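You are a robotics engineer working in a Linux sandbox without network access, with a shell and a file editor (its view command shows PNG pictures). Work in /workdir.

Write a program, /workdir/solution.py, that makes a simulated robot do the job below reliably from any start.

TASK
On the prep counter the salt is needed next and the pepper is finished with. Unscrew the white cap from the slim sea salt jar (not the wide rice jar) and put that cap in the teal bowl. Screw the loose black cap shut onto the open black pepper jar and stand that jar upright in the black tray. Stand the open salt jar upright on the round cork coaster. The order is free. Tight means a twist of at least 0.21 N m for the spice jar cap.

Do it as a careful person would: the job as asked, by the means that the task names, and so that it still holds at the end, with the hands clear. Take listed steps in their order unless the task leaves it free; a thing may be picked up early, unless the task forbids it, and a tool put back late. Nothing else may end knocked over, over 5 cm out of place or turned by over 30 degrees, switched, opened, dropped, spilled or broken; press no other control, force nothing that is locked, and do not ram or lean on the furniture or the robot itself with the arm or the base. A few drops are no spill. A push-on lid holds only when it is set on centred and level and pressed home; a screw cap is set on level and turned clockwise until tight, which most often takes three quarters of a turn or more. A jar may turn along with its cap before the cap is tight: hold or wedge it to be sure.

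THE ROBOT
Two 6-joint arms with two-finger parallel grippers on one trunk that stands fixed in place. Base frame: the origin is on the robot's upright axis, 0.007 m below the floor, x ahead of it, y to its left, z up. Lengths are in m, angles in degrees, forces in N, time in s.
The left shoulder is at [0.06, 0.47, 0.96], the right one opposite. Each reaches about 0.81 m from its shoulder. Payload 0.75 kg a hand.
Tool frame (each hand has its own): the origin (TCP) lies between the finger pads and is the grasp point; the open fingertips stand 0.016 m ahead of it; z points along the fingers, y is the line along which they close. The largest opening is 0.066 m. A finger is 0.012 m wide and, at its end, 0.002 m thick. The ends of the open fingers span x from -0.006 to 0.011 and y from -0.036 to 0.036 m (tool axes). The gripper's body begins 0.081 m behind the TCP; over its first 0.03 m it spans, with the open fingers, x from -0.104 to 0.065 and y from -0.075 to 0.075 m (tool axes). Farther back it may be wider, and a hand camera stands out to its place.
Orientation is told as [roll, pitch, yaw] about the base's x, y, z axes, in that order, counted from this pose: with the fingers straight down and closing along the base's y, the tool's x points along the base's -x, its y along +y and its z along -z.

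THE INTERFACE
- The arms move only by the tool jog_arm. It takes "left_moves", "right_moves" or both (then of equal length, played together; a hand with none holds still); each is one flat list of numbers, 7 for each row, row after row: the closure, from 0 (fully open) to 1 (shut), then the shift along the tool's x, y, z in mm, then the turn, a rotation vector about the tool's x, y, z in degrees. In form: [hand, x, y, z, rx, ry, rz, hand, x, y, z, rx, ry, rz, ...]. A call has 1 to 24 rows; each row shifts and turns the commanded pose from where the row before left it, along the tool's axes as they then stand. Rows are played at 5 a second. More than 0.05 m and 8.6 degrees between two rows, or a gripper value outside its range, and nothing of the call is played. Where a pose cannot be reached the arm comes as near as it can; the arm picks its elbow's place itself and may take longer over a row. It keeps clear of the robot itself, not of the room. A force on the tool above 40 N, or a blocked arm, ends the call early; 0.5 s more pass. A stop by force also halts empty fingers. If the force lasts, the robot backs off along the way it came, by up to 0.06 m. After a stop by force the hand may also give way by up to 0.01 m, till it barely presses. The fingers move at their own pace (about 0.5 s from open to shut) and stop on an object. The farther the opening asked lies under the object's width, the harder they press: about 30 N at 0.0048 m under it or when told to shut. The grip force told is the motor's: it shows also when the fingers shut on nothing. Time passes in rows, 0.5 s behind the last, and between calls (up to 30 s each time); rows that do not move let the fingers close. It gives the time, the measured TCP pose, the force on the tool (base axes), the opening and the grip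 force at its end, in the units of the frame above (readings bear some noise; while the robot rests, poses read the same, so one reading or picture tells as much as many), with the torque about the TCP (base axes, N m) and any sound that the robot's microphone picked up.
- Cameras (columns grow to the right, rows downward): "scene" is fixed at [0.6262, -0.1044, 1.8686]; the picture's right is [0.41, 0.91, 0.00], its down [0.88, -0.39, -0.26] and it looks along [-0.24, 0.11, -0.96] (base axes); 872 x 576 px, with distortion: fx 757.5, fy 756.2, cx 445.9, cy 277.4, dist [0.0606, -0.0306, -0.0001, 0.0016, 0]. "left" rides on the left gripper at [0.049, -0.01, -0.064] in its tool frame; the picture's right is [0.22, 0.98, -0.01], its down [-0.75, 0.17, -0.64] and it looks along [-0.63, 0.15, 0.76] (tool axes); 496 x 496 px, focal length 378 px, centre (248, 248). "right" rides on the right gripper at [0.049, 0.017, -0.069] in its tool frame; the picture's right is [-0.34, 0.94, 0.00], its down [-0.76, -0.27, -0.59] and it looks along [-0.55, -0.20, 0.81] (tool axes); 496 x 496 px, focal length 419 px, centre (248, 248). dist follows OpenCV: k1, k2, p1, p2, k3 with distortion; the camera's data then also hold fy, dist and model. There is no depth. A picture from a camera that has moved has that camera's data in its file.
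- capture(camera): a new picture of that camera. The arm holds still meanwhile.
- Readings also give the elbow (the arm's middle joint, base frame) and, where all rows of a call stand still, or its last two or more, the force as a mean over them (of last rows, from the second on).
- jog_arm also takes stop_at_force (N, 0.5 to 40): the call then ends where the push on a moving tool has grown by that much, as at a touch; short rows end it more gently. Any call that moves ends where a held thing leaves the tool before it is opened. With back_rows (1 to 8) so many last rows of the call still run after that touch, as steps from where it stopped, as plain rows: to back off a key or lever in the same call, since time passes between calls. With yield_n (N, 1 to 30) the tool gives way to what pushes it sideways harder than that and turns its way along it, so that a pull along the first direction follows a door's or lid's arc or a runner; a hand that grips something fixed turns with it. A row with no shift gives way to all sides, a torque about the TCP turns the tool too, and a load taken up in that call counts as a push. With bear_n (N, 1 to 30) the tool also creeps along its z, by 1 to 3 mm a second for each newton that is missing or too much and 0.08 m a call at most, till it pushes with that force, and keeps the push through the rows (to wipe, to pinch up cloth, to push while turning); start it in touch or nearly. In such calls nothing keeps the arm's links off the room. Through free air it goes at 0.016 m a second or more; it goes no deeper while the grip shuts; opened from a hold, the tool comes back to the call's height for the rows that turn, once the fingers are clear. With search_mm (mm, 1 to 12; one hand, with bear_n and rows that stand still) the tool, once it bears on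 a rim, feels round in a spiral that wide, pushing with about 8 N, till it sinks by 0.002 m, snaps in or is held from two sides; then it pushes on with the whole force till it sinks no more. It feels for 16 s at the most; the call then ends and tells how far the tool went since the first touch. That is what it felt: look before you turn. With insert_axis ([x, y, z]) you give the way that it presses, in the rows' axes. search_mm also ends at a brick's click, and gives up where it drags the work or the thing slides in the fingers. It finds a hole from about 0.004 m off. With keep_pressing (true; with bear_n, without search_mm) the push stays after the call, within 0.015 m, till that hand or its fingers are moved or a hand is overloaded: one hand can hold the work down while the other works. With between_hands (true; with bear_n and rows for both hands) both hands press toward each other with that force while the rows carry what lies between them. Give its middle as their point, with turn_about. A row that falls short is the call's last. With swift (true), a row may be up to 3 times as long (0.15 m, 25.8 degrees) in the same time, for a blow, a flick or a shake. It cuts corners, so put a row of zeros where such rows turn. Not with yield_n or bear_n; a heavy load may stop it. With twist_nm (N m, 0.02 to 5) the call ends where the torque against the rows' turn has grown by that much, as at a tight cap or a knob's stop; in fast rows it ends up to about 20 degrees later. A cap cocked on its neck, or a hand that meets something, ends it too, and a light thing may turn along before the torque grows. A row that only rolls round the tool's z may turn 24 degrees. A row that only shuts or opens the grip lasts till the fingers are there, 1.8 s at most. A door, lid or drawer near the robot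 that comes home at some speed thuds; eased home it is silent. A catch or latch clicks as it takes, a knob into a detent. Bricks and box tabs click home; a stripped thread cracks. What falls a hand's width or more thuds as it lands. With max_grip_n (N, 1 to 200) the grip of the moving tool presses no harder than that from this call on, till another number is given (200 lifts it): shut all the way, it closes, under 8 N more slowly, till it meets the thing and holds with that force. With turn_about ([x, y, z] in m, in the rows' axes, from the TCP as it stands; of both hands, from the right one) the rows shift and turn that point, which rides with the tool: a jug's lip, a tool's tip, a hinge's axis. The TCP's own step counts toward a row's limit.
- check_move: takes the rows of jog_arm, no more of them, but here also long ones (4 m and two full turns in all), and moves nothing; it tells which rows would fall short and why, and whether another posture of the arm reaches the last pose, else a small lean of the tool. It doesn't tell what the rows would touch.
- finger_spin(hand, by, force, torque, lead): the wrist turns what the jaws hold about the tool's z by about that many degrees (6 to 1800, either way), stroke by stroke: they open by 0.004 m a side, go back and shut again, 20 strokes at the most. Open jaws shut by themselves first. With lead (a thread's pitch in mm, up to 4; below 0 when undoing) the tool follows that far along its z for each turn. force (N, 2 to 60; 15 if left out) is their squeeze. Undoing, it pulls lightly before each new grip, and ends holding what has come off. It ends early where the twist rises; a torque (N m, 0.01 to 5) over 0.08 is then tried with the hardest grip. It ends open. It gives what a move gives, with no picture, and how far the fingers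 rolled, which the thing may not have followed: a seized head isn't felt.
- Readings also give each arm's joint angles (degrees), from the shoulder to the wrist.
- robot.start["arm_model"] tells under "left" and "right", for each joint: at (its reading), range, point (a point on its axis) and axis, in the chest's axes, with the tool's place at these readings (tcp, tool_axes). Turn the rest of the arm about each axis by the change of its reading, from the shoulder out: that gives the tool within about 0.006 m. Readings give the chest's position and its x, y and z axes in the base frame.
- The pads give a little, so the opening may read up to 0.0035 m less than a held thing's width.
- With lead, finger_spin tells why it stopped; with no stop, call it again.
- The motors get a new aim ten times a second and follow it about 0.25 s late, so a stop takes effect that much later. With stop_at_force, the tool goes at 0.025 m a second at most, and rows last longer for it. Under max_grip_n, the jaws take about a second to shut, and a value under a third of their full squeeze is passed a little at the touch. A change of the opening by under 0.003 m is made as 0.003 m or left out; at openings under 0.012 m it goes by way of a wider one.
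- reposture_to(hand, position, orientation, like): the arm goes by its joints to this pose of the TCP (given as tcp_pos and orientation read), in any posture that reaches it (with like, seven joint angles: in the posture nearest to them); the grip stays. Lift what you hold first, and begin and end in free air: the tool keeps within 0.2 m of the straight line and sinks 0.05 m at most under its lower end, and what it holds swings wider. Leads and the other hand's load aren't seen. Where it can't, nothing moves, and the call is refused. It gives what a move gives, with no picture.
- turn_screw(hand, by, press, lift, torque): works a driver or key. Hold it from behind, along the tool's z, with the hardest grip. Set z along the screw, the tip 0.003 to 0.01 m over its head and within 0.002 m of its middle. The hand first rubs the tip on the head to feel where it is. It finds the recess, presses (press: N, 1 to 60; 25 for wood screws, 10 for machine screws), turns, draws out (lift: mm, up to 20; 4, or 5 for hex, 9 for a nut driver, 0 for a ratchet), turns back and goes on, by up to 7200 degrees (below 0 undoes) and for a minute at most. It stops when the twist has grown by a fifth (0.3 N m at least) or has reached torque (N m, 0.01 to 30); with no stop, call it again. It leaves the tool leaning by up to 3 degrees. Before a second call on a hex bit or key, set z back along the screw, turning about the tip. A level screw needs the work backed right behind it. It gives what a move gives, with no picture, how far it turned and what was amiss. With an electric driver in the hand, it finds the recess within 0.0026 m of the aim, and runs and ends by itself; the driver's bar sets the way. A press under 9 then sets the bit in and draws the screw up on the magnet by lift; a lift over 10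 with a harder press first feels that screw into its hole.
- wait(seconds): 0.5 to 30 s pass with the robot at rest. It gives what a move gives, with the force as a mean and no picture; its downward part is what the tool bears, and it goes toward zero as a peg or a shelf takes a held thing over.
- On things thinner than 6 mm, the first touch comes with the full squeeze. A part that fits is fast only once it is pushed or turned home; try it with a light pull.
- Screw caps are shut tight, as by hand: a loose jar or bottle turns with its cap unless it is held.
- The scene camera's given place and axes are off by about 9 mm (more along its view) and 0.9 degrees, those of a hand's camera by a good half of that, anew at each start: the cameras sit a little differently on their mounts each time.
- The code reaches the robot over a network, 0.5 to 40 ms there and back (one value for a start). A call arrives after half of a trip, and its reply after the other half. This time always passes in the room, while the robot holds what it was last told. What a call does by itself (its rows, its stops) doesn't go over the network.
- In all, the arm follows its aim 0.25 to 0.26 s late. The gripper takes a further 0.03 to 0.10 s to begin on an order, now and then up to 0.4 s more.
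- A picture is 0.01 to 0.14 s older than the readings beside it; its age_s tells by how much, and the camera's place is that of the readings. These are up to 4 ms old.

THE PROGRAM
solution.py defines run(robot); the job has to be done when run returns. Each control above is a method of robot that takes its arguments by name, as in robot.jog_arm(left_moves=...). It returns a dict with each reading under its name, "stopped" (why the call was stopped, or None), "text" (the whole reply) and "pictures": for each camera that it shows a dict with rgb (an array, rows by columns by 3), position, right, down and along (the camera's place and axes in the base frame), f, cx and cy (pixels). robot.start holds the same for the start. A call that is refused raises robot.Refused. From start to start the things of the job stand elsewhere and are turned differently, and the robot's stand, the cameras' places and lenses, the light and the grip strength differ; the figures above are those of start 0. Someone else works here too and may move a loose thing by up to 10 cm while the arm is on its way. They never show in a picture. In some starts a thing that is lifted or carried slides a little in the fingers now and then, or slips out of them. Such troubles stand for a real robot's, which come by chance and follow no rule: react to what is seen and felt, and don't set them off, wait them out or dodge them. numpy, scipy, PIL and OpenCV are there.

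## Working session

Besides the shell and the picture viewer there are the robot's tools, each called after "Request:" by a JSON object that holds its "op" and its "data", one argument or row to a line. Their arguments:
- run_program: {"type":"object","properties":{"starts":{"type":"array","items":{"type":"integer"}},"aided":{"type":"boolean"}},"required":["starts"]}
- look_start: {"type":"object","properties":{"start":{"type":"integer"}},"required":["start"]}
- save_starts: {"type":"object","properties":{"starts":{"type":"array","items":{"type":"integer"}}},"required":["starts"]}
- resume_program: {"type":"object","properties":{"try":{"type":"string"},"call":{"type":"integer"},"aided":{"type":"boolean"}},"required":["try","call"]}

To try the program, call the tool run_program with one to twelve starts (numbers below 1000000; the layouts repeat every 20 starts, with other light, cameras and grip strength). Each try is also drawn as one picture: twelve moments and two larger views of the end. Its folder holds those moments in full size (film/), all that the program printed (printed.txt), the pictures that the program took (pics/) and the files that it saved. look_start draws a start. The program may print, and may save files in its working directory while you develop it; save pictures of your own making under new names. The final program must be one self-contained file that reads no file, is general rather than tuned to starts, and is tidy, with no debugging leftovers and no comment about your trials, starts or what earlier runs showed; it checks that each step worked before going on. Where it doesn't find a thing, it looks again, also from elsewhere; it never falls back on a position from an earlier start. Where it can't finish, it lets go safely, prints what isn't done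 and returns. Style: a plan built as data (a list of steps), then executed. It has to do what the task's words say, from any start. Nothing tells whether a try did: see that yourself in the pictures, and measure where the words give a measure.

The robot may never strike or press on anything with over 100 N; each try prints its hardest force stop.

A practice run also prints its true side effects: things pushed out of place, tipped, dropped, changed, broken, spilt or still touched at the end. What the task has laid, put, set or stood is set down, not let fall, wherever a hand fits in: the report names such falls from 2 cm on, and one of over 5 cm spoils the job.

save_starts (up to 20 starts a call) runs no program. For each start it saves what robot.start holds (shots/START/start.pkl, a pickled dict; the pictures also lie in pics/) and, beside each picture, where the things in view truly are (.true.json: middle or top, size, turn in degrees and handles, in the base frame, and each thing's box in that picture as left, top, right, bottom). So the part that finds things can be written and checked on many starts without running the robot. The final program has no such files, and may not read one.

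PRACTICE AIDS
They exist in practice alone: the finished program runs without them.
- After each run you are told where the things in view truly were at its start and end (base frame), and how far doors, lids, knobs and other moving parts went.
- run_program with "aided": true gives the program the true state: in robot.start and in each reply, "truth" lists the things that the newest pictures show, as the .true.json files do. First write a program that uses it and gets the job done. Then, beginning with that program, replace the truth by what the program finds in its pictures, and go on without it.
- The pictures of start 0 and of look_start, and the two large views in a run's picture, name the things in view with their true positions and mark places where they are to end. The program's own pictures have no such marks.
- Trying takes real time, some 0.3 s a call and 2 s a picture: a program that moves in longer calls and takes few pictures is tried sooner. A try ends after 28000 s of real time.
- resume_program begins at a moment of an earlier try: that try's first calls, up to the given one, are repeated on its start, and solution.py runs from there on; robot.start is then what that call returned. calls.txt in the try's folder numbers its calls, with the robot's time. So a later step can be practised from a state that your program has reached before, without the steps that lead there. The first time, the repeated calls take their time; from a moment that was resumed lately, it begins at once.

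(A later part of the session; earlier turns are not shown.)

View /workdir/runs/026_start30/film.png

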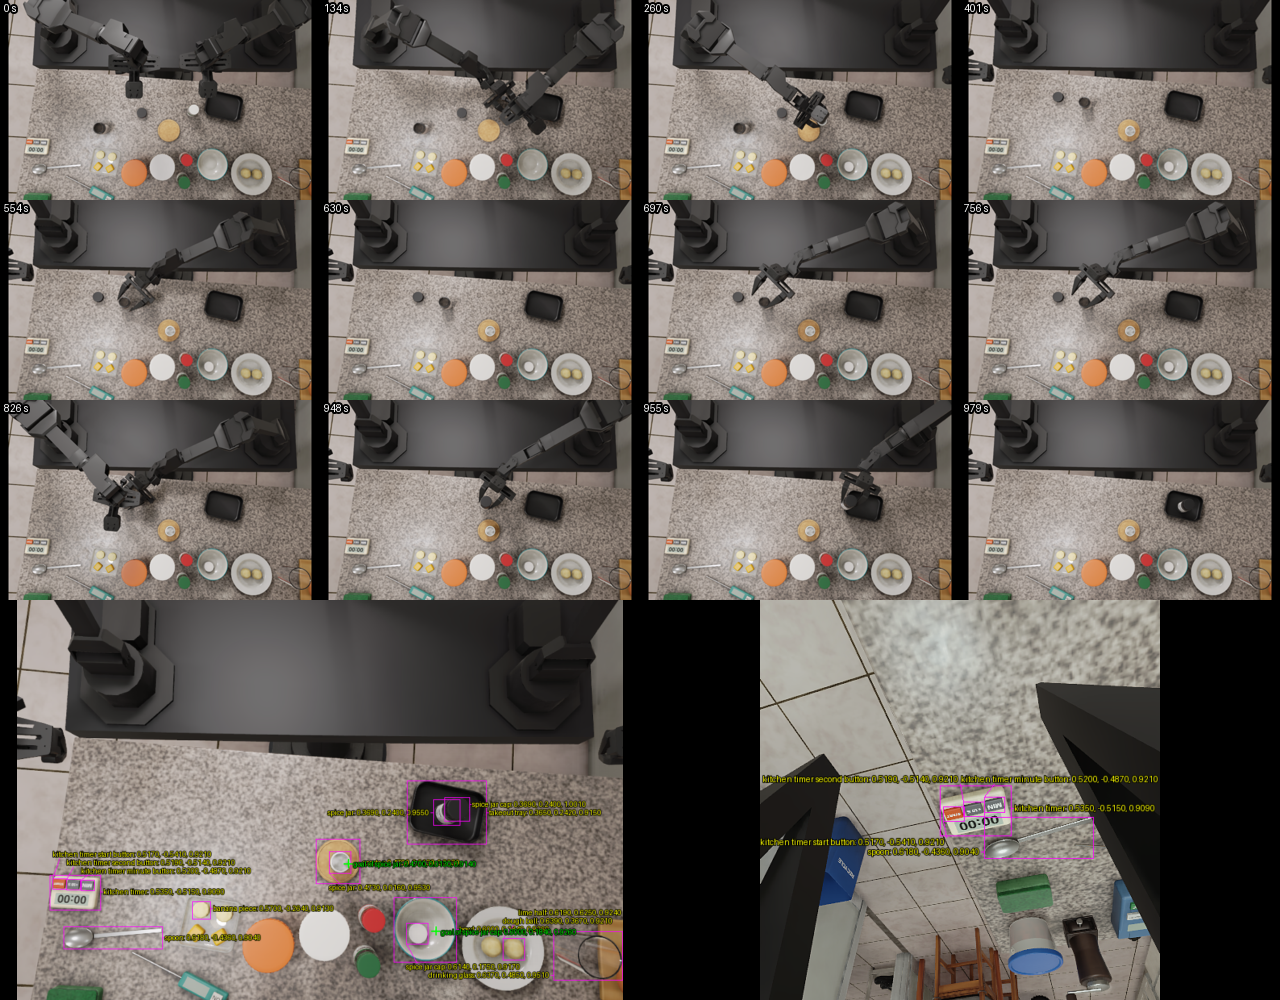

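```bash
cd /workdir && wc -l dev/p*.py && cat dev/p1_core.py dev/p2_arm.py
```

```text
    1 dev/p0_trace.py
  166 dev/p1_core.py
  337 dev/p2_arm.py
  163 dev/p3_calib.py
  285 dev/p4_vision.py
  343 dev/p5_room.py
  330 dev/p6_job.py
   19 dev/pairs.py
 1644 total
"""Open the salt jar, shut the pepper jar and put everything in its place.

One hand holds a jar from the side while the other turns its cap from above.
Lengths are in metres and angles in degrees.
"""
from dataclasses import astuple, dataclass, replace
from functools import lru_cache

import cv2
import numpy as np
from scipy import ndimage
from scipy.optimize import least_squares
from scipy.spatial.transform import Rotation

UP = np.array([0.0, 0.0, 1.0])
ELBOW = np.array([0.0596, 0.0, 0.3])        # seen from the shoulder, upper arm upright
FOREARM = 0.3
WRIST_TO_TCP = 0.1995
FULL_OPENING = 0.066
CAP_OPENING = 0.054
COMPLIANCE = 13.0                           # degrees that a joint gives for each N on a lever of 1 m a degree
JOINT_PLAY = np.array([0.12, 0.95, 0.28, 0.1, 0.22, 0.1])   # friction's share of a joint's lag
WRIST_FRICTION = 0.08                       # N m that a turning wrist reads with nothing against it
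WRIST_GIVE = 4.0                            # degrees by which it trails for each N m
EASY_STRETCH = 0.53                         # of the wrist; beyond it friction reads as a large force
FULL_STRETCH = 0.597
JOINT_RANGE = np.array([[-100, -60, 24, -150, -90, -168], [100, 66, 155, 150, 123, 168]])
LEAST_DIP = 24.0                            # of a hand that reaches down for a thing
HOLDING_DIP = 12.0                          # of a hand that holds a jar under the other hand
NIMBLE_JOINTS = [0, 4]                      # waist and wrist, which follow small changes best
COUNTER_GUESS = 0.9                         # where the search for the counter's height begins

# The three outline edges of a finger near its tip: tool axes, y counted from the pad.
FINGER_EDGES = np.array([[[15.9, 17.9, -20.7], [8.8, 2.5, 14.8]],
                         [[7.3, -0.1, 16.5], [-2.0, -0.2, 16.2]],
                         [[-1.9, 0.0, 14.8], [-14.5, 3.4, -20.7]]]) / 1000


class Setback(Exception):
    """A step did not work out, but may on another try."""


class Impossible(Exception):
    """A step cannot be done."""


# ---------------------------------------------------------------- geometry

def turn(vector):
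    return Rotation.from_rotvec(vector, degrees=True).as_matrix()


def turn_vector(matrix):
    return Rotation.from_matrix(matrix).as_rotvec(degrees=True)


def cos_sin(angle):
    return np.cos(np.radians(angle)), np.sin(np.radians(angle))


def about_y(angle):
    c, s = cos_sin(angle)
    return np.array([[c, 0, s], [0, 1, 0], [-s, 0, c]])


def about_z(angle):
    c, s = cos_sin(angle)
    return np.array([[c, -s, 0], [s, c, 0], [0, 0, 1]])


def length(vector):
    return np.linalg.norm(vector, axis=-1)


def at_height(xy, z):
    xy = np.asarray(xy, float)[..., :2]
    return np.concatenate([xy, np.broadcast_to(z, xy.shape[:-1])[..., None]], -1)


def circle(radius, z=0.0, count=48):
    return at_height(radius * np.stack(cos_sin(np.arange(count) * 360 / count), -1), z)


def ramp(value, zero, one):
    return np.clip((value - zero) / (one - zero), 0, 1)


def grid(*axes):
    return np.stack(np.meshgrid(*axes, indexing="ij"), -1)


def lattice(*axes):
    return grid(*axes).reshape(-1, len(axes))


# ---------------------------------------------------------------- pictures

def sample(image, pixels):
    return ndimage.map_coordinates(image, [pixels[..., 1], pixels[..., 0]], order=1, mode="nearest")


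class View:
    """A picture with the place and the lens of its camera."""

    def __init__(self, picture):
        self.rgb = np.ascontiguousarray(picture["rgb"], np.uint8)
        self.grey = self.rgb.astype(np.float32).mean(2)
        self.position = np.array(picture["position"], float)
        axes = np.c_[picture["right"], picture["down"], picture["along"]]
        self.axes = Rotation.from_matrix(axes).as_matrix()
        self.lens = np.array([[picture["f"], 0, picture["cx"]],
                              [0, picture.get("fy", picture["f"]), picture["cy"]], [0, 0, 1.0]])
        self.distortion = np.array(picture.get("dist", np.zeros(5)), float)
        self.clear = np.ones(self.grey.shape, np.float32)    # 0 where the robot hides the room

    def pixels(self, local):
        """Pixels of points given in the camera's own axes."""
        depth = np.maximum(local[..., 2], 1e-3)
        x, y = local[..., 0] / depth, local[..., 1] / depth
        if self.distortion.any():
            k1, k2, p1, p2, k3 = self.distortion
            r2 = np.minimum(x * x + y * y, 1.0)
            gain = 1 + r2 * (k1 + r2 * (k2 + r2 * k3))
            x, y = (x * gain + 2 * p1 * x * y + p2 * (r2 + 2 * x * x),
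                    y * gain + 2 * p2 * x * y + p1 * (r2 + 2 * y * y))
        return np.stack([x, y], -1) * np.diag(self.lens)[:2] + self.lens[:2, 2]

    def project(self, points):
        return self.pixels((points - self.position) @ self.axes)

    def inside(self, pixels, margin=2):
        size = np.array(self.grey.shape[::-1])
        return ((pixels >= margin) & (pixels < size - 1 - margin)).all(-1)

    def sees(self, points):
        pixels = self.project(points)
        return self.inside(pixels) & (sample(self.clear, pixels) > 0.99)

    def hide(self, corners):
        """Mark what a convex solid covers as out of sight."""
        local = (corners - self.position) @ self.axes
        if local[:, 2].max() > 0.02:
            outline = cv2.convexHull(np.clip(self.pixels(local), -20000, 20000).astype(np.int32))
            cv2.fillConvexPoly(self.clear, outline, 0)
            cv2.polylines(self.clear, [outline], True, 0, 9)

    def unwarp(self, image, points):
        """The image as it falls on a grid of points in the room."""
        pixels = np.clip(self.project(points), -9, 9999).astype(np.float32)
        return cv2.remap(image, pixels, None, cv2.INTER_LINEAR)


def strongest_edges(image, pixels, normals, reach):
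    """Where the image rises most steeply along each normal, and by how much."""
    steps = np.arange(-reach, reach + 0.01, 0.2)
    along = normals[..., None, :]
    line = pixels[..., None, :] + steps[:, None] * along
    rise = sample(image, line + along) - sample(image, line - along)
    return pixels + steps[rise.argmax(-1)][..., None] * normals, rise.max(-1)


def soften(errors):
    """Errors in standard deviations, flattened so that outliers count little."""
    return errors / (1 + (errors / 2) ** 2) ** 0.4


# ---------------------------------------------------------------- the arms

def finger_solids(opening):
    """The corners of both fingers, in tool axes."""
    finger = np.r_[lattice([-0.003, 0.01], [0.0, 0.0025], [0.016]),
                   lattice([-0.026, 0.036], [0.005, 0.03], [-0.05]),
                   lattice([-0.026, 0.044], [0.005, 0.03], [-0.075])] + [0, opening / 2, 0]
    return [finger, finger * [1, -1, 1]]


RAIL = lattice([-0.033, 0.033], [-0.075, 0.075], [-0.103, -0.081])
BRACKET = np.r_[lattice([-0.104], [-0.023, 0.023], [-0.101]), lattice([-0.114, -0.03], [-0.023, 0.023], [-0.119, -0.14])]
HOUSING = lattice([-0.035, 0.035], [-0.035, 0.035], [-0.26, -0.103])
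CUBE = lattice([-1, 1], [-1, 1], [-1, 1])


def least_turns(levers, shift):
    """The smallest turns of joints with these levers that shift the TCP by about that much."""
    return levers.T @ np.linalg.solve(levers @ levers.T + 1.5e-6 * np.eye(3), shift)


@dataclass(frozen=True)
class Pose:
    """A tool pose. The fingers point away from the shoulder, `skew` degrees to the left and `dip` downward."""
    position: np.ndarray
    dip: float = 90.0
    roll: float = 0.0
    skew: float = 0.0

    def towards(self, other, share):
        return Pose(*[own + share * (its - own) for own, its in zip(astuple(self), astuple(other))])

    def shifted(self, shift):
        return replace(self, position=self.position + shift)

    def raised(self, height):
        return self.shifted(height * UP)


class Arm:
    """One arm: its kinematics, its calibration and its moves."""

    def __init__(self, robot, name, readings):
        self.robot, self.name, self.readings = robot, name, readings
        self.side = 1 if name == "right" else -1
        self.signs = np.array([self.side, 1, 1, self.side, 1, self.side])
        self.told_shoulder = np.add(robot.start["arm_model"][name]["point"][1], readings["chest position"])
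        self.shift = np.zeros(3)            # the shoulder's true place less the one that is told
        self.offsets = np.zeros(6)          # true joint angles less those that are read
        self.mount_error = np.zeros(6)      # the camera's true shift and turn on its bracket
        self.aim = self.joints()
        self.heading = np.zeros(6)          # the way that each joint last went
        self.opening = FULL_OPENING
        self.goal = Pose(self.frame()[0], roll=self.aim[5])
        self.home = Pose(np.array([0.3, self.told_shoulder[1], 1.15]))
        self.stopped = None
        self.load = None                    # what it carries, with the foot in tool axes
        self.grip = None                    # the pose in which it took that
        view = View(robot.start["pictures"][name])
        position, axes = self.read_frame()
        self.mount = axes.T @ (view.position - position), axes.T @ view.axes

    @property
    def shoulder(self):
        return self.told_shoulder + self.shift

    def read(self, what):
        return np.array(self.readings[f"{self.name}_{what}"], float)

    def read_frame(self):
        axes = Rotation.from_euler("xyz", self.read("orientation"), degrees=True).as_matrix()
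        return self.read("tcp_pos"), axes @ about_y(180)

    def chain(self, joints):
        """Elbow, wrist and tool axes at these joint angles."""
        upper = about_z(joints[0]) @ about_y(joints[1])
        lower = upper @ about_y(joints[2])
        elbow = self.shoulder + upper @ ELBOW
        axes = lower @ about_z(joints[3]) @ about_y(joints[4]) @ about_z(joints[5])
        return elbow, elbow + FOREARM * lower[:, 2], axes

    def forward(self, joints):
        _, wrist, axes = self.chain(joints)
        return wrist + WRIST_TO_TCP * axes[:, 2], axes

    def levers(self, joints):
        """How far the TCP goes for one degree of each joint."""
        return np.array([self.forward(joints + step)[0] - self.forward(joints - step)[0]
                         for step in np.eye(6) / 2]).T

    def joints(self):
        """The joint readings, sharpened by the finer reading of the TCP."""
        joints = self.read("joint angles")[[0, 1, 3, 4, 5, 6]] * self.signs
        miss = self.read("tcp_pos") + self.shift - self.forward(joints)[0]
        return joints + least_turns(self.levers(joints), miss)

    def frame(self):
        """The tool's true position and axes."""
        return self.forward(self.joints() + self.offsets)

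    def true_mount(self, error):
        return self.mount[0] + error[:3], turn(error[3:]) @ self.mount[1]

    def camera_frame(self, told, joints):
        """The camera's true position and axes, from those that its picture tells."""
        read_position, read_axes = self.forward(joints)
        position, axes = self.forward(joints + self.offsets)
        told_axes = told[1] @ self.mount[1].T
        position = position + told[0] + self.shift - told_axes @ self.mount[0] - read_position
        axes = axes @ read_axes.T @ told_axes
        shift, tilt = self.true_mount(self.mount_error)
        return position + axes @ shift, axes @ tilt

    def misreading(self):
        """How far the TCP is from where it is read while the hand hangs straight ahead."""
        joints = np.array([0, 0, 90, 0, 90, 0])
        return self.forward(joints + self.offsets)[0] - self.forward(joints)[0] + self.shift

    def hand_solids(self, opening):
        camera = self.mount[0] - 0.018 * self.mount[1][:, 2] + 0.01 * CUBE
        return finger_solids(opening) + [RAIL, BRACKET, HOUSING, camera]

    @lru_cache
    def skin(self, opening):
        """Points all over the hand, in tool axes."""
        shares = np.linspace(0, 0.5, 5)[:, None, None, None]
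        points = np.concatenate([(corners + shares * (corners[:, None] - corners)).reshape(-1, 3)
                                 for corners in self.hand_solids(opening)])
        return points[np.unique(np.round(points / 0.008), axis=0, return_index=True)[1]]

    def solids(self):
        """The corners of the arm's parts as it stands: the fingers first."""
        position, axes = self.frame()
        elbow, wrist, _ = self.chain(self.joints() + self.offsets)
        thickness = 0.04 * CUBE @ about_z(self.bearing(wrist)).T
        return ([position + part @ axes.T for part in self.hand_solids(self.read("width")) + [RAIL + 0.02 * UP]]
                + [np.r_[elbow + thickness, end + thickness] for end in (wrist, self.shoulder)])

    def bearing(self, position):
        away = np.asarray(position)[..., :2] - self.shoulder[:2]
        return np.degrees(np.arctan2(away[..., 1], away[..., 0]))

    def axes_at(self, pose):
        return about_z(self.bearing(pose.position) + pose.skew) @ about_y(90 + pose.dip) @ about_z(pose.roll)

    def wrist_at(self, pose):
        return pose.position - WRIST_TO_TCP * self.axes_at(pose)[:, 2]

    def inverse(self, pose):
        """The true joint angles for a pose. The wrist is bent upward for nearly level fingers, else downward."""
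        wrist = self.wrist_at(pose)
        waist, away = self.bearing(wrist), wrist - self.shoulder
        upper, crook = length(ELBOW), np.arctan2(ELBOW[0], ELBOW[2])
        bend = np.arccos(np.clip((away @ away - upper ** 2 - FOREARM ** 2) / (2 * upper * FOREARM), -1, 1))
        lean = (np.arctan2(length(away[:2]), away[2])
                - np.arctan2(FOREARM * np.sin(bend), upper + FOREARM * np.cos(bend)))
        hand = (about_z(waist) @ about_y(np.degrees(lean + bend))).T @ self.axes_at(pose)
        way = 1 if pose.dip > (HOLDING_DIP + LEAST_DIP) / 2 else -1
        return np.r_[waist, np.degrees([lean - crook, bend + crook,
                                        np.arctan2(way * hand[1, 2], way * hand[0, 2]),
                                        way * np.arccos(min(hand[2, 2], 1)),
                                        np.arctan2(way * hand[2, 1], -way * hand[2, 0])])]

    def stretch(self, pose):
        """How far the wrist is from the shoulder."""
        return length(self.wrist_at(pose) - [self.shoulder, self.told_shoulder]).max()

    def reaches(self, pose):
        """Whether a pose leaves elbow and wrist bent, as they must be for the readings to hold."""
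        joints = self.inverse(pose) - self.offsets
        return (self.stretch(pose) < FULL_STRETCH and abs(joints[4]) > 20
                and ((JOINT_RANGE[0] < joints) & (joints < JOINT_RANGE[1])).all())

    def above(self, pose, height):
        """A pose over another, with less dip where the elbow would else have to straighten."""
        stretch, pose = max(self.stretch(pose), EASY_STRETCH) + 1e-6, pose.raised(height)
        if pose.dip <= LEAST_DIP or self.stretch(pose) <= stretch:
            return pose
        dips = np.linspace(LEAST_DIP, pose.dip, 15)
        return replace(pose, dip=np.interp(stretch, [self.stretch(replace(pose, dip=dip)) for dip in dips], dips))

    def call(self, control, **arguments):
        try:
            reply = control(**arguments)
        except self.robot.Refused as refusal:
            reply = {"stopped": f"refused ({refusal})"}
        self.readings.update(reply)
        self.stopped = reply["stopped"]
        if self.stopped or "out of reach" in reply["text"]:
            self.aim, self.heading = self.joints(), np.zeros(6)
            return False
        return True

    def play(self, aims, **options):
        """Lead the motors through these joint angles. Tells whether they got to the end."""
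        closure = float(np.clip(1 - self.opening / FULL_OPENING, 0, 1))
        for first in range(0, len(aims), 24):
            rows = []
            for aim in aims[first:first + 24]:
                (start, axes), (end, end_axes) = self.forward(self.aim), self.forward(aim)
                rows += [closure, *(1000 * axes.T @ (end - start)), *turn_vector(axes.T @ end_axes)]
                self.aim = aim
            if not self.call(self.robot.jog_arm, **{f"{self.name}_moves": [float(v) for v in rows]}, **options):
                return False
        return True

    def advance(self, changes, trim=0.0, **options):
        """Turn the joints by one change after another, taking up the friction where one reverses."""
        aims = [self.aim]
        for change in changes:
            heading = np.where(abs(change) > 0.02, np.sign(change), self.heading)
            aims.append(aims[-1] + change + trim / len(changes) + (heading - self.heading) * JOINT_PLAY)
            self.heading = heading
        return self.play(aims[1:] + aims[-1:], **options)

    def swing(self, pose):
        """Go to a pose by the joints, through free air."""
        aim = self.inverse(pose) - self.offsets
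        position, axes = self.forward(aim)
        angles = Rotation.from_matrix(axes @ about_y(180)).as_euler("xyz", degrees=True)
        heading, self.goal = np.clip(aim - self.aim, -1, 1), pose
        for _ in range(2):
            if self.call(self.robot.reposture_to, hand=self.name, position=(position - self.shift).tolist(),
                         orientation=angles.tolist(), like=np.insert(aim * self.signs, 2, 0).tolist()):
                self.aim, self.heading = aim, heading
                self.play([aim])
                return
        self.fall_short()

    def glide(self, pose, pace=0.015):
        """Go to a pose on a straight line, `pace` metres a row."""
        start, self.goal = self.goal, pose
        angle = length(np.subtract(astuple(pose)[1:], astuple(start)[1:]))
        count = int(np.ceil(max(length(pose.position - start.position) / pace, angle / 4.5, 1)))
        path = [self.inverse(start.towards(pose, share)) for share in np.linspace(0, 1, count + 1)]
        stray = self.stray(start.raised(max(self.frame()[0][2] - start.position[2], 0)))
        if not self.advance(np.diff(path, axis=0), stray):
            self.fall_short()

    def stray(self, pose):
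        """By how much the joints miss a pose."""
        return self.inverse(pose) - self.joints() - self.offsets

    def fall_short(self):
        self.goal = self.pose()
        raise Setback(f"the {self.name} arm fell short: {self.stopped or 'out of reach'}")

    def pose(self):
        """The goal, with the position and dip that the tool truly has."""
        position, axes = self.frame()
        ahead, _, up = axes[:, 2] @ about_z(self.bearing(position) + self.goal.skew)
        return replace(self.goal, position=position, dip=np.degrees(np.arctan2(-up, ahead)))

    def step_down(self, pose, step):
        """Sink by a step towards a pose, correcting what is amiss sideways."""
        now = self.pose()
        height = now.position[2] - pose.position[2]
        level, below = self.above(pose, height), self.above(pose, height - step)
        change = self.inverse(below) - self.inverse(level)
        if step > 0.01:
            change += 0.7 * self.stray(level)
        else:
            levers = self.levers(self.inverse(now))[:, NIMBLE_JOINTS]
            change[NIMBLE_JOINTS] += 0.75 * least_turns(levers, level.position - now.position)
        self.heading = np.clip(self.heading + change / JOINT_PLAY, -1, 1)
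        if not self.play([self.aim + change] * 2):
            self.fall_short()
        trace("   descend", self.name, round(step * 1000, 1), round((self.frame()[0][2] - now.position[2] + step) * 1000, 1), ((self.frame()[0] - pose.position) * 1000).round(1), round(self.pose().dip - below.dip, 1), self.read("ft_force"))
        self.goal = self.above(pose, self.frame()[0][2] - pose.position[2])

    def descend(self, pose, height, feel=0.0):
        """Come straight down to a height above a pose in ever shorter steps, and `feel` farther.

        Tells whether something held the tool back.
        """
        friction = 7.0
        for _ in range(70):
            left = self.frame()[0][2] - pose.position[2] - height
            if left < 0.0007 - feel:
                return False
            self.step_down(pose, np.clip(left / 2.5, 0.0016, 0.02))
            force = self.read("ft_force")[2]
            if force > friction + (4 if feel and left < 0.002 else 10):
                return True
            if left > 0.002:
                friction = max(friction, min(force, friction + 1))
        raise Setback(f"the {self.name} hand does not come down")

    def reach_down(self, pose, height=0.0):
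        if self.descend(pose, height) and self.frame()[0][2] > pose.position[2] + 0.004:
            raise Setback(f"the {self.name} hand met something on its way down")

    def rise(self, pose):
        """Go up to a pose, in spite of the friction."""
        for _ in range(5):
            self.glide(pose, pace=0.008)
            if self.frame()[0][2] > pose.position[2] - 0.003:
                return

    def press(self, force):
        """Bear down on what the hand grips by about that many newtons more."""
        self.play([self.aim - COMPLIANCE * force * share * self.levers(self.inverse(self.goal))[2]
                   for share in (0.25, 0.5, 0.75, 1, 1)])

    def set_opening(self, opening, force=200):
        self.opening = opening
        self.play([self.aim] * 3, max_grip_n=force)
        return float(self.read("width"))

    def take(self, thing):
        """Count a gripped thing as the load. The fingers have drawn it to their middle."""
        position, axes = self.frame()
        self.load, self.grip = replace(thing, foot=axes.T @ (thing.foot - position) * [1, 0, 1]), self.goal

    def carried(self):
        position, axes = self.frame()
        return replace(self.load, foot=position + axes @ self.load.foot)

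    def placing(self, foot):
        """The pose that stands the load on another foot."""
        pose = replace(self.grip, position=foot)
        return pose.shifted(-self.axes_at(pose) @ self.load.foot)

    def bears(self):
        """Whether a load is still between the fingers."""
        if self.load and self.set_opening(0) < self.load.kind.radius / 2:
            self.load = None
        return self.load is not None

    def roll_to(self, roll, pace=20, **options):
        """Turn the wrist alone. Tells whether it got there."""
        count = int(np.ceil(max(abs(roll - self.goal.roll) / pace, 1)))
        change = np.eye(6)[5] * (roll - self.goal.roll) / count
        self.goal = replace(self.goal, roll=roll)
        return self.advance([change] * count, **options)
```

```bash
cd /workdir && cat dev/p6_job.py
```

```text
# ---------------------------------------------------------------- the job

class Job:
    """The actions that the plan is made of, and their checks."""
    TRAVEL_HEIGHT = 0.185
    STROKE = 40.0           # how far a hand turns a cap to each side of mid stroke
    LEAD = 0.0007           # how far the thread carries a cap in a stroke
    PRESS = 10.0            # N on a cap, which help to keep its jar from turning
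    TIGHT = 0.42            # N m as read; the wrist reads high, and 0.21 must be certain
    FIRM = 0.32             # enough where the jar begins to turn along

    def __init__(self, robot):
        readings = dict(robot.start)
        self.arms = [Arm(robot, name, readings) for name in ("right", "left")]
        self.room = Room(robot, self.arms)
        self.things = self.room.things
        self.planner = Planner(self.room)
        self.hold = None        # the option by which a hand is holding a jar steady
        self.tight = False

    # ------------------------------------------------ moving about

    def partner(self, arm):
        return self.arms[arm is self.arms[0]]

    def obstacles(self, kind):
        return self.room.others(kind) + (holding_hand(self.hold, self.room.counter) if self.hold else [])

    def overhead(self, arm, pose):
        return arm.above(pose, self.room.counter + self.TRAVEL_HEIGHT - pose.position[2])

    def travel(self, arm, pose):
        if arm.goal.position[2] < self.room.counter + self.TRAVEL_HEIGHT - 0.005:
            arm.rise(self.overhead(arm, arm.goal))
        arm.swing(pose)

    def hover(self, arm, kind, pose, opening):
        """Bring an open hand over a thing, and see that the thing is still there."""
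        self.travel(arm, self.overhead(arm, pose))
        arm.set_opening(opening)
        self.room.watch(kind)

    def inspect(self, arm, kind, pose, height):
        """Measure a thing closely from above a grip on it, from two sides. Returns that grip, corrected."""
        about = replace(pose, roll=np.clip(pose.roll - np.copysign(180, pose.roll), -162, 162))
        self.hover(arm, kind, about, FULL_OPENING)
        arm.reach_down(about, height)
        views = [self.room.hand_view(arm)]
        arm.roll_to(pose.roll)
        views.append(self.room.hand_view(arm))
        thing = self.things[kind]
        foot = measure(views, kind, thing.foot)
        if foot is None:
            raise Setback(f"a close look does not show the {kind.name}")
        self.things[kind] = replace(thing, foot=at_height(foot, thing.foot[2]))
        return pose.shifted(at_height(foot - thing.foot, 0))

    # ------------------------------------------------ picking up and setting down

    def close_on(self, arm, kind):
        if abs(arm.set_opening(0) + 0.0015 - 2 * kind.radius) > 0.003:
            arm.set_opening(FULL_OPENING)
            raise Setback(f"the fingers did not meet the {kind.name}")

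    def pick_up(self, kind, option):
        arm, pose = option.arm, option.pose
        if pose.dip == 90:
            pose = self.inspect(arm, kind, pose, 0.056)
            arm.set_opening(CAP_OPENING)
        else:
            self.hover(arm, kind, pose, FULL_OPENING)
        arm.reach_down(pose)
        self.close_on(arm, kind)
        arm.take(self.things[kind])

    def carry(self, arm, target, *kinds):
        """Take a load to above a target, watching the counter and these things on the way."""
        for first, last in self.planner.route(arm, target, self.obstacles(arm.load.kind)):
            arm.rise(first)
            arm.glide(last)
            self.room.watch(*kinds)

    def set_down(self, arm, pose, *kinds):
        self.carry(arm, pose, *kinds)
        arm.descend(pose, 0.004, feel=0.012)
        self.release(arm, CAP_OPENING if arm.load.kind in CAPS else FULL_OPENING)

    def release(self, arm, opening):
        self.things[arm.load.kind], arm.load = arm.carried(), None
        arm.set_opening(opening)

    def relay(self, kind, foot, *kinds):
        """Bring a thing to another foot, unless it stands there."""
        if length(foot - self.things[kind].foot) > 0.01:
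            option = self.planner.transfer(self.things[kind], foot).required(f"bring the {kind.name} across")
            self.pick_up(kind, option)
            self.set_down(option.arm, option.arm.placing(foot), *kinds)
            self.clear_hands(kind)

    def clear_hands(self, *kinds):
        """Set down what is carried, park both arms, and look at the counter until these things are found."""
        for arm in sorted(self.arms, key=lambda each: bool(self.hold and each is self.hold.arm)):
            if arm.bears():
                self.room.survey()
                self.set_down(arm, self.planner.aside(arm, self.obstacles(arm.load.kind)).pose)
            if arm.opening == 0:
                arm.set_opening(FULL_OPENING)
            if arm.goal is not arm.home:
                self.travel(arm, arm.home)
        self.hold = None
        self.room.take_stock()
        self.room.find(*kinds)

    def hands_are_clear(self):
        return all(arm.goal is arm.home and not arm.load for arm in self.arms)

    def recover(self):
        if not any(arm.bears() for arm in self.arms):
            self.clear_hands()

    # ------------------------------------------------ holding a jar and turning its cap

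    def work_spot(self, kind, others):
        """Where both hands can best work on a jar, and how it is held there."""
        spot = self.planner.best_spot(self.things[kind], others, lambda jar: self.planner.teamwork(jar, others).cost)
        return spot, self.planner.teamwork(spot, others)

    def steady(self, spot, hold):
        """Hold a jar at a spot. Returns the other arm and its turning pose."""
        self.relay(spot.kind, spot.foot)
        jar, holder, turner = self.things[spot.kind], hold.arm, self.partner(hold.arm)
        pose = hold.pose.shifted(jar.foot - spot.foot)
        self.hover(holder, jar.kind, pose, FULL_OPENING)
        holder.reach_down(pose)
        self.close_on(holder, jar.kind)
        self.hold = replace(hold, pose=pose)
        return turner, turning_pose(turner, jar, holder, pose)

    def reach_for_cap(self, kind):
        """Hold a shut jar and bring the other hand's fingers round its cap."""
        self.clear_hands(kind)
        turner, turning = self.steady(*self.work_spot(kind, self.room.others(kind)))
        turning = self.inspect(turner, kind, turning, 0.036)
        turner.set_opening(CAP_OPENING)
        turner.reach_down(turning)

    def strokes(self, kind, cap, way):
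        """Grip a held jar's cap anew for stroke after stroke; yields the arm and the roll to turn to."""
        turner = self.partner(self.hold.arm)
        middle = turning_pose(turner, self.things[kind], self.hold.arm, self.hold.pose)
        first = Pose(at_height(turner.goal.position, middle.position[2]), 90, middle.roll - way * self.STROKE)
        for count in range(14):
            start = first.raised(-way * self.LEAD * min(count, 5))
            turner.set_opening(CAP_OPENING)
            turner.roll_to(start.roll)
            if turner.frame()[0][2] < start.position[2] - 0.003:
                turner.rise(turner.above(start, 0.01))
                turner.reach_down(start)
            self.close_on(turner, cap)
            yield turner, middle.roll + way * self.STROKE
        raise Setback(f"the {cap.name} turns on and on")

    def twist(self, turner, end, limit):
        """Press on a cap and turn it in short steps, up to a twist or until its jar gives way.

        Returns the twists that were felt, less the wrist's own friction.
        """
        way, start, twists = np.sign(end - turner.goal.roll), turner.frame()[0], [0.0]
        turner.press(self.PRESS)
        while (way * (end - turner.goal.roll) > 1 and twists[-1] < limit and not turner.stopped
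               and length((turner.frame()[0] - start)[:2]) < 0.006):
            step = min(abs(end - turner.goal.roll), 4 if twists[-1] > 0.2 else 10)
            turner.roll_to(turner.goal.roll + way * step, pace=5)
            twists.append(way * turner.read("torque")[2] - WRIST_FRICTION)
        turner.roll_to(turner.goal.roll - way * WRIST_GIVE * max(twists[-1], 0))
        turner.press(-self.PRESS)
        return twists

    def lifts_off(self, turner):
        """Pull gently at a gripped cap. Tells whether it came away without its jar."""
        seat, holder = turner.pose(), self.hold.arm
        rest = holder.frame()[0][2]
        for height in np.arange(0.003, 0.022, 0.003):
            turner.glide(turner.above(seat, height))
            if holder.frame()[0][2] > rest + 0.003 or turner.frame()[0][2] < seat.position[2] + height - 0.011:
                turner.descend(seat, 0.0, feel=0.003)
                return False
        return True

    def seat(self, turner, pose):
        """Lower a cap over a jar's neck, trying a little to each side where it meets the rim."""
        for miss in [np.zeros(3), *circle(0.0013, count=6)]:
            turner.rise(turner.above(turner.goal, pose.position[2] + 0.055 - turner.goal.position[2]))
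            turner.descend(pose.shifted(miss), 0.016, feel=0.022)
            if turner.frame()[0][2] < pose.position[2] + 0.005:
                return
        raise Setback("the cap does not go over the neck")

    # ------------------------------------------------ the plan's actions and checks

    def calibrate(self):
        for arm in self.arms:
            arm.swing(arm.home)
        self.room.calibrate()

    def is_calibrated(self):
        return self.room.edge is not None

    def unscrew(self, jar, cap, open_jar):
        self.reach_for_cap(jar)
        for count, (turner, end) in enumerate(self.strokes(jar, cap, -1)):
            if count == 0 and self.twist(turner, end, 1.2)[-1] > 0.2:
                raise Setback(f"the {jar.name} turns along with its cap")
            turner.roll_to(end, pace=10)
            if count >= 5 and count % 2:
                loose = Thing(cap, at_height(turner.frame()[0], self.things[jar].foot[2] + jar.height - 0.013))
                turner.take(loose)
                if self.lifts_off(turner):
                    self.room.change(jar, open_jar)
                    self.things[cap] = turner.carried()
                    return
                turner.load = None

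    def set_cap_on(self, jar, cap, shut_jar):
        self.clear_hands(jar, cap)
        others = self.room.others(jar, cap)
        spot, hold = self.work_spot(jar, others)
        around = others + [spot] + holding_hand(hold, self.room.counter)

        def fetching(lying):
            return (2 * self.planner.upright_pick(self.partner(hold.arm), lying, around).cost
                    + length(lying.foot - spot.foot))

        self.relay(cap, self.planner.best_spot(self.things[cap], around + [self.things[jar]], fetching).foot)
        turner, turning = self.steady(spot, hold)
        turning = self.inspect(turner, jar, replace(turning, roll=turning.roll - self.STROKE), 0.027)
        option = self.planner.upright_pick(turner, self.things[cap], self.obstacles(cap))
        self.pick_up(cap, option.required(f"pick up the {cap.name}"))
        turning = turning.shifted(-turner.axes_at(turning)[:, 0] * turner.load.foot[0])
        self.carry(turner, turning)
        self.seat(turner, turning)
        turner.load = None
        del self.things[cap]
        self.room.change(jar, shut_jar)

    def has_become(self, jar, cap, changed_jar):
        return changed_jar in self.things

    def tighten(self, jar, cap):
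        if not self.hold or jar not in self.things:
            self.reach_for_cap(jar)
        for turner, end in self.strokes(jar, cap, 1):
            twists = self.twist(turner, end, self.TIGHT)
            if max(twists) > (self.FIRM if end - turner.goal.roll > 4 or min(twists[-6:]) > self.FIRM else self.TIGHT):
                self.tight = True
                return

    def is_tight(self, jar, cap):
        return self.tight

    def put(self, kind, place):
        """Bring a thing into or onto a place, by way of the counter where no hand reaches both."""
        option = cheapest(self.planner.delivery(arm, place) for arm in self.arms
                          if arm.load and arm.load.kind is kind and self.room.knows(place))
        if option.arm is None:
            self.clear_hands(kind, place)
            if self.is_in(kind, place):
                return
            self.relay(kind, self.planner.stopover(self.things[kind], place).foot)
            pick = self.planner.pick_for(self.things[kind], place).required(f"reach the {place.name}")
            self.pick_up(kind, pick)
            option = self.planner.delivery(pick.arm, place).required(f"reach the {place.name}")
        if place is BOWL:
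            self.carry(option.arm, option.pose, place)
            option.arm.descend(option.pose, 0.01, feel=0.01)
            self.release(option.arm, BOWL_OPENING)
        else:
            self.set_down(option.arm, option.pose, place)
        self.clear_hands()

    def is_in(self, kind, place):
        return (self.room.knows(kind) and self.room.knows(place) and not any(arm.load for arm in self.arms)
                and self.things[place].beside(self.things[kind].foot) < -kind.radius)


# ---------------------------------------------------------------- the plan

@dataclass(frozen=True)
class Step:
    words: str
    action: object
    check: object
    things: tuple = ()

    def is_done(self, job):
        return self.check(job, *self.things)

    def carry_out(self, job, attempts=4):
        for attempt in range(attempts):
            if self.is_done(job):
                return
            try:
                job.room.wary = attempt == 0
                if attempt:
                    job.recover()
                self.action(job, *self.things)
            except (Setback, Impossible) as trouble:
                print(f"Could not {self.words}: {trouble}.")
                if isinstance(trouble, Impossible):
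                    return


PLAN = [
    Step("calibrate the cameras and arms", Job.calibrate, Job.is_calibrated),
    Step("unscrew the white cap from the salt jar", Job.unscrew, Job.has_become, (SALT, WHITE_CAP, OPEN_SALT)),
    Step("put the white cap in the bowl", Job.put, Job.is_in, (WHITE_CAP, BOWL)),
    Step("stand the open salt jar on the coaster", Job.put, Job.is_in, (OPEN_SALT, COASTER)),
    Step("set the black cap on the pepper jar", Job.set_cap_on, Job.has_become, (PEPPER, BLACK_CAP, SHUT_PEPPER)),
    Step("screw the black cap tight", Job.tighten, Job.is_tight, (SHUT_PEPPER, BLACK_CAP)),
    Step("stand the pepper jar in the tray", Job.put, Job.is_in, (SHUT_PEPPER, TRAY)),
    Step("clear the hands", Job.clear_hands, Job.hands_are_clear),
]


def run(robot):
    job = Job(robot)
    for step in PLAN + PLAN:        # the second round takes up whatever is left or has come undone
        step.carry_out(job)
    undone = [step.words for step in PLAN if not step.is_done(job)]
    print("Not done: " + "; ".join(undone) + "." if undone else "The job is done.")
```

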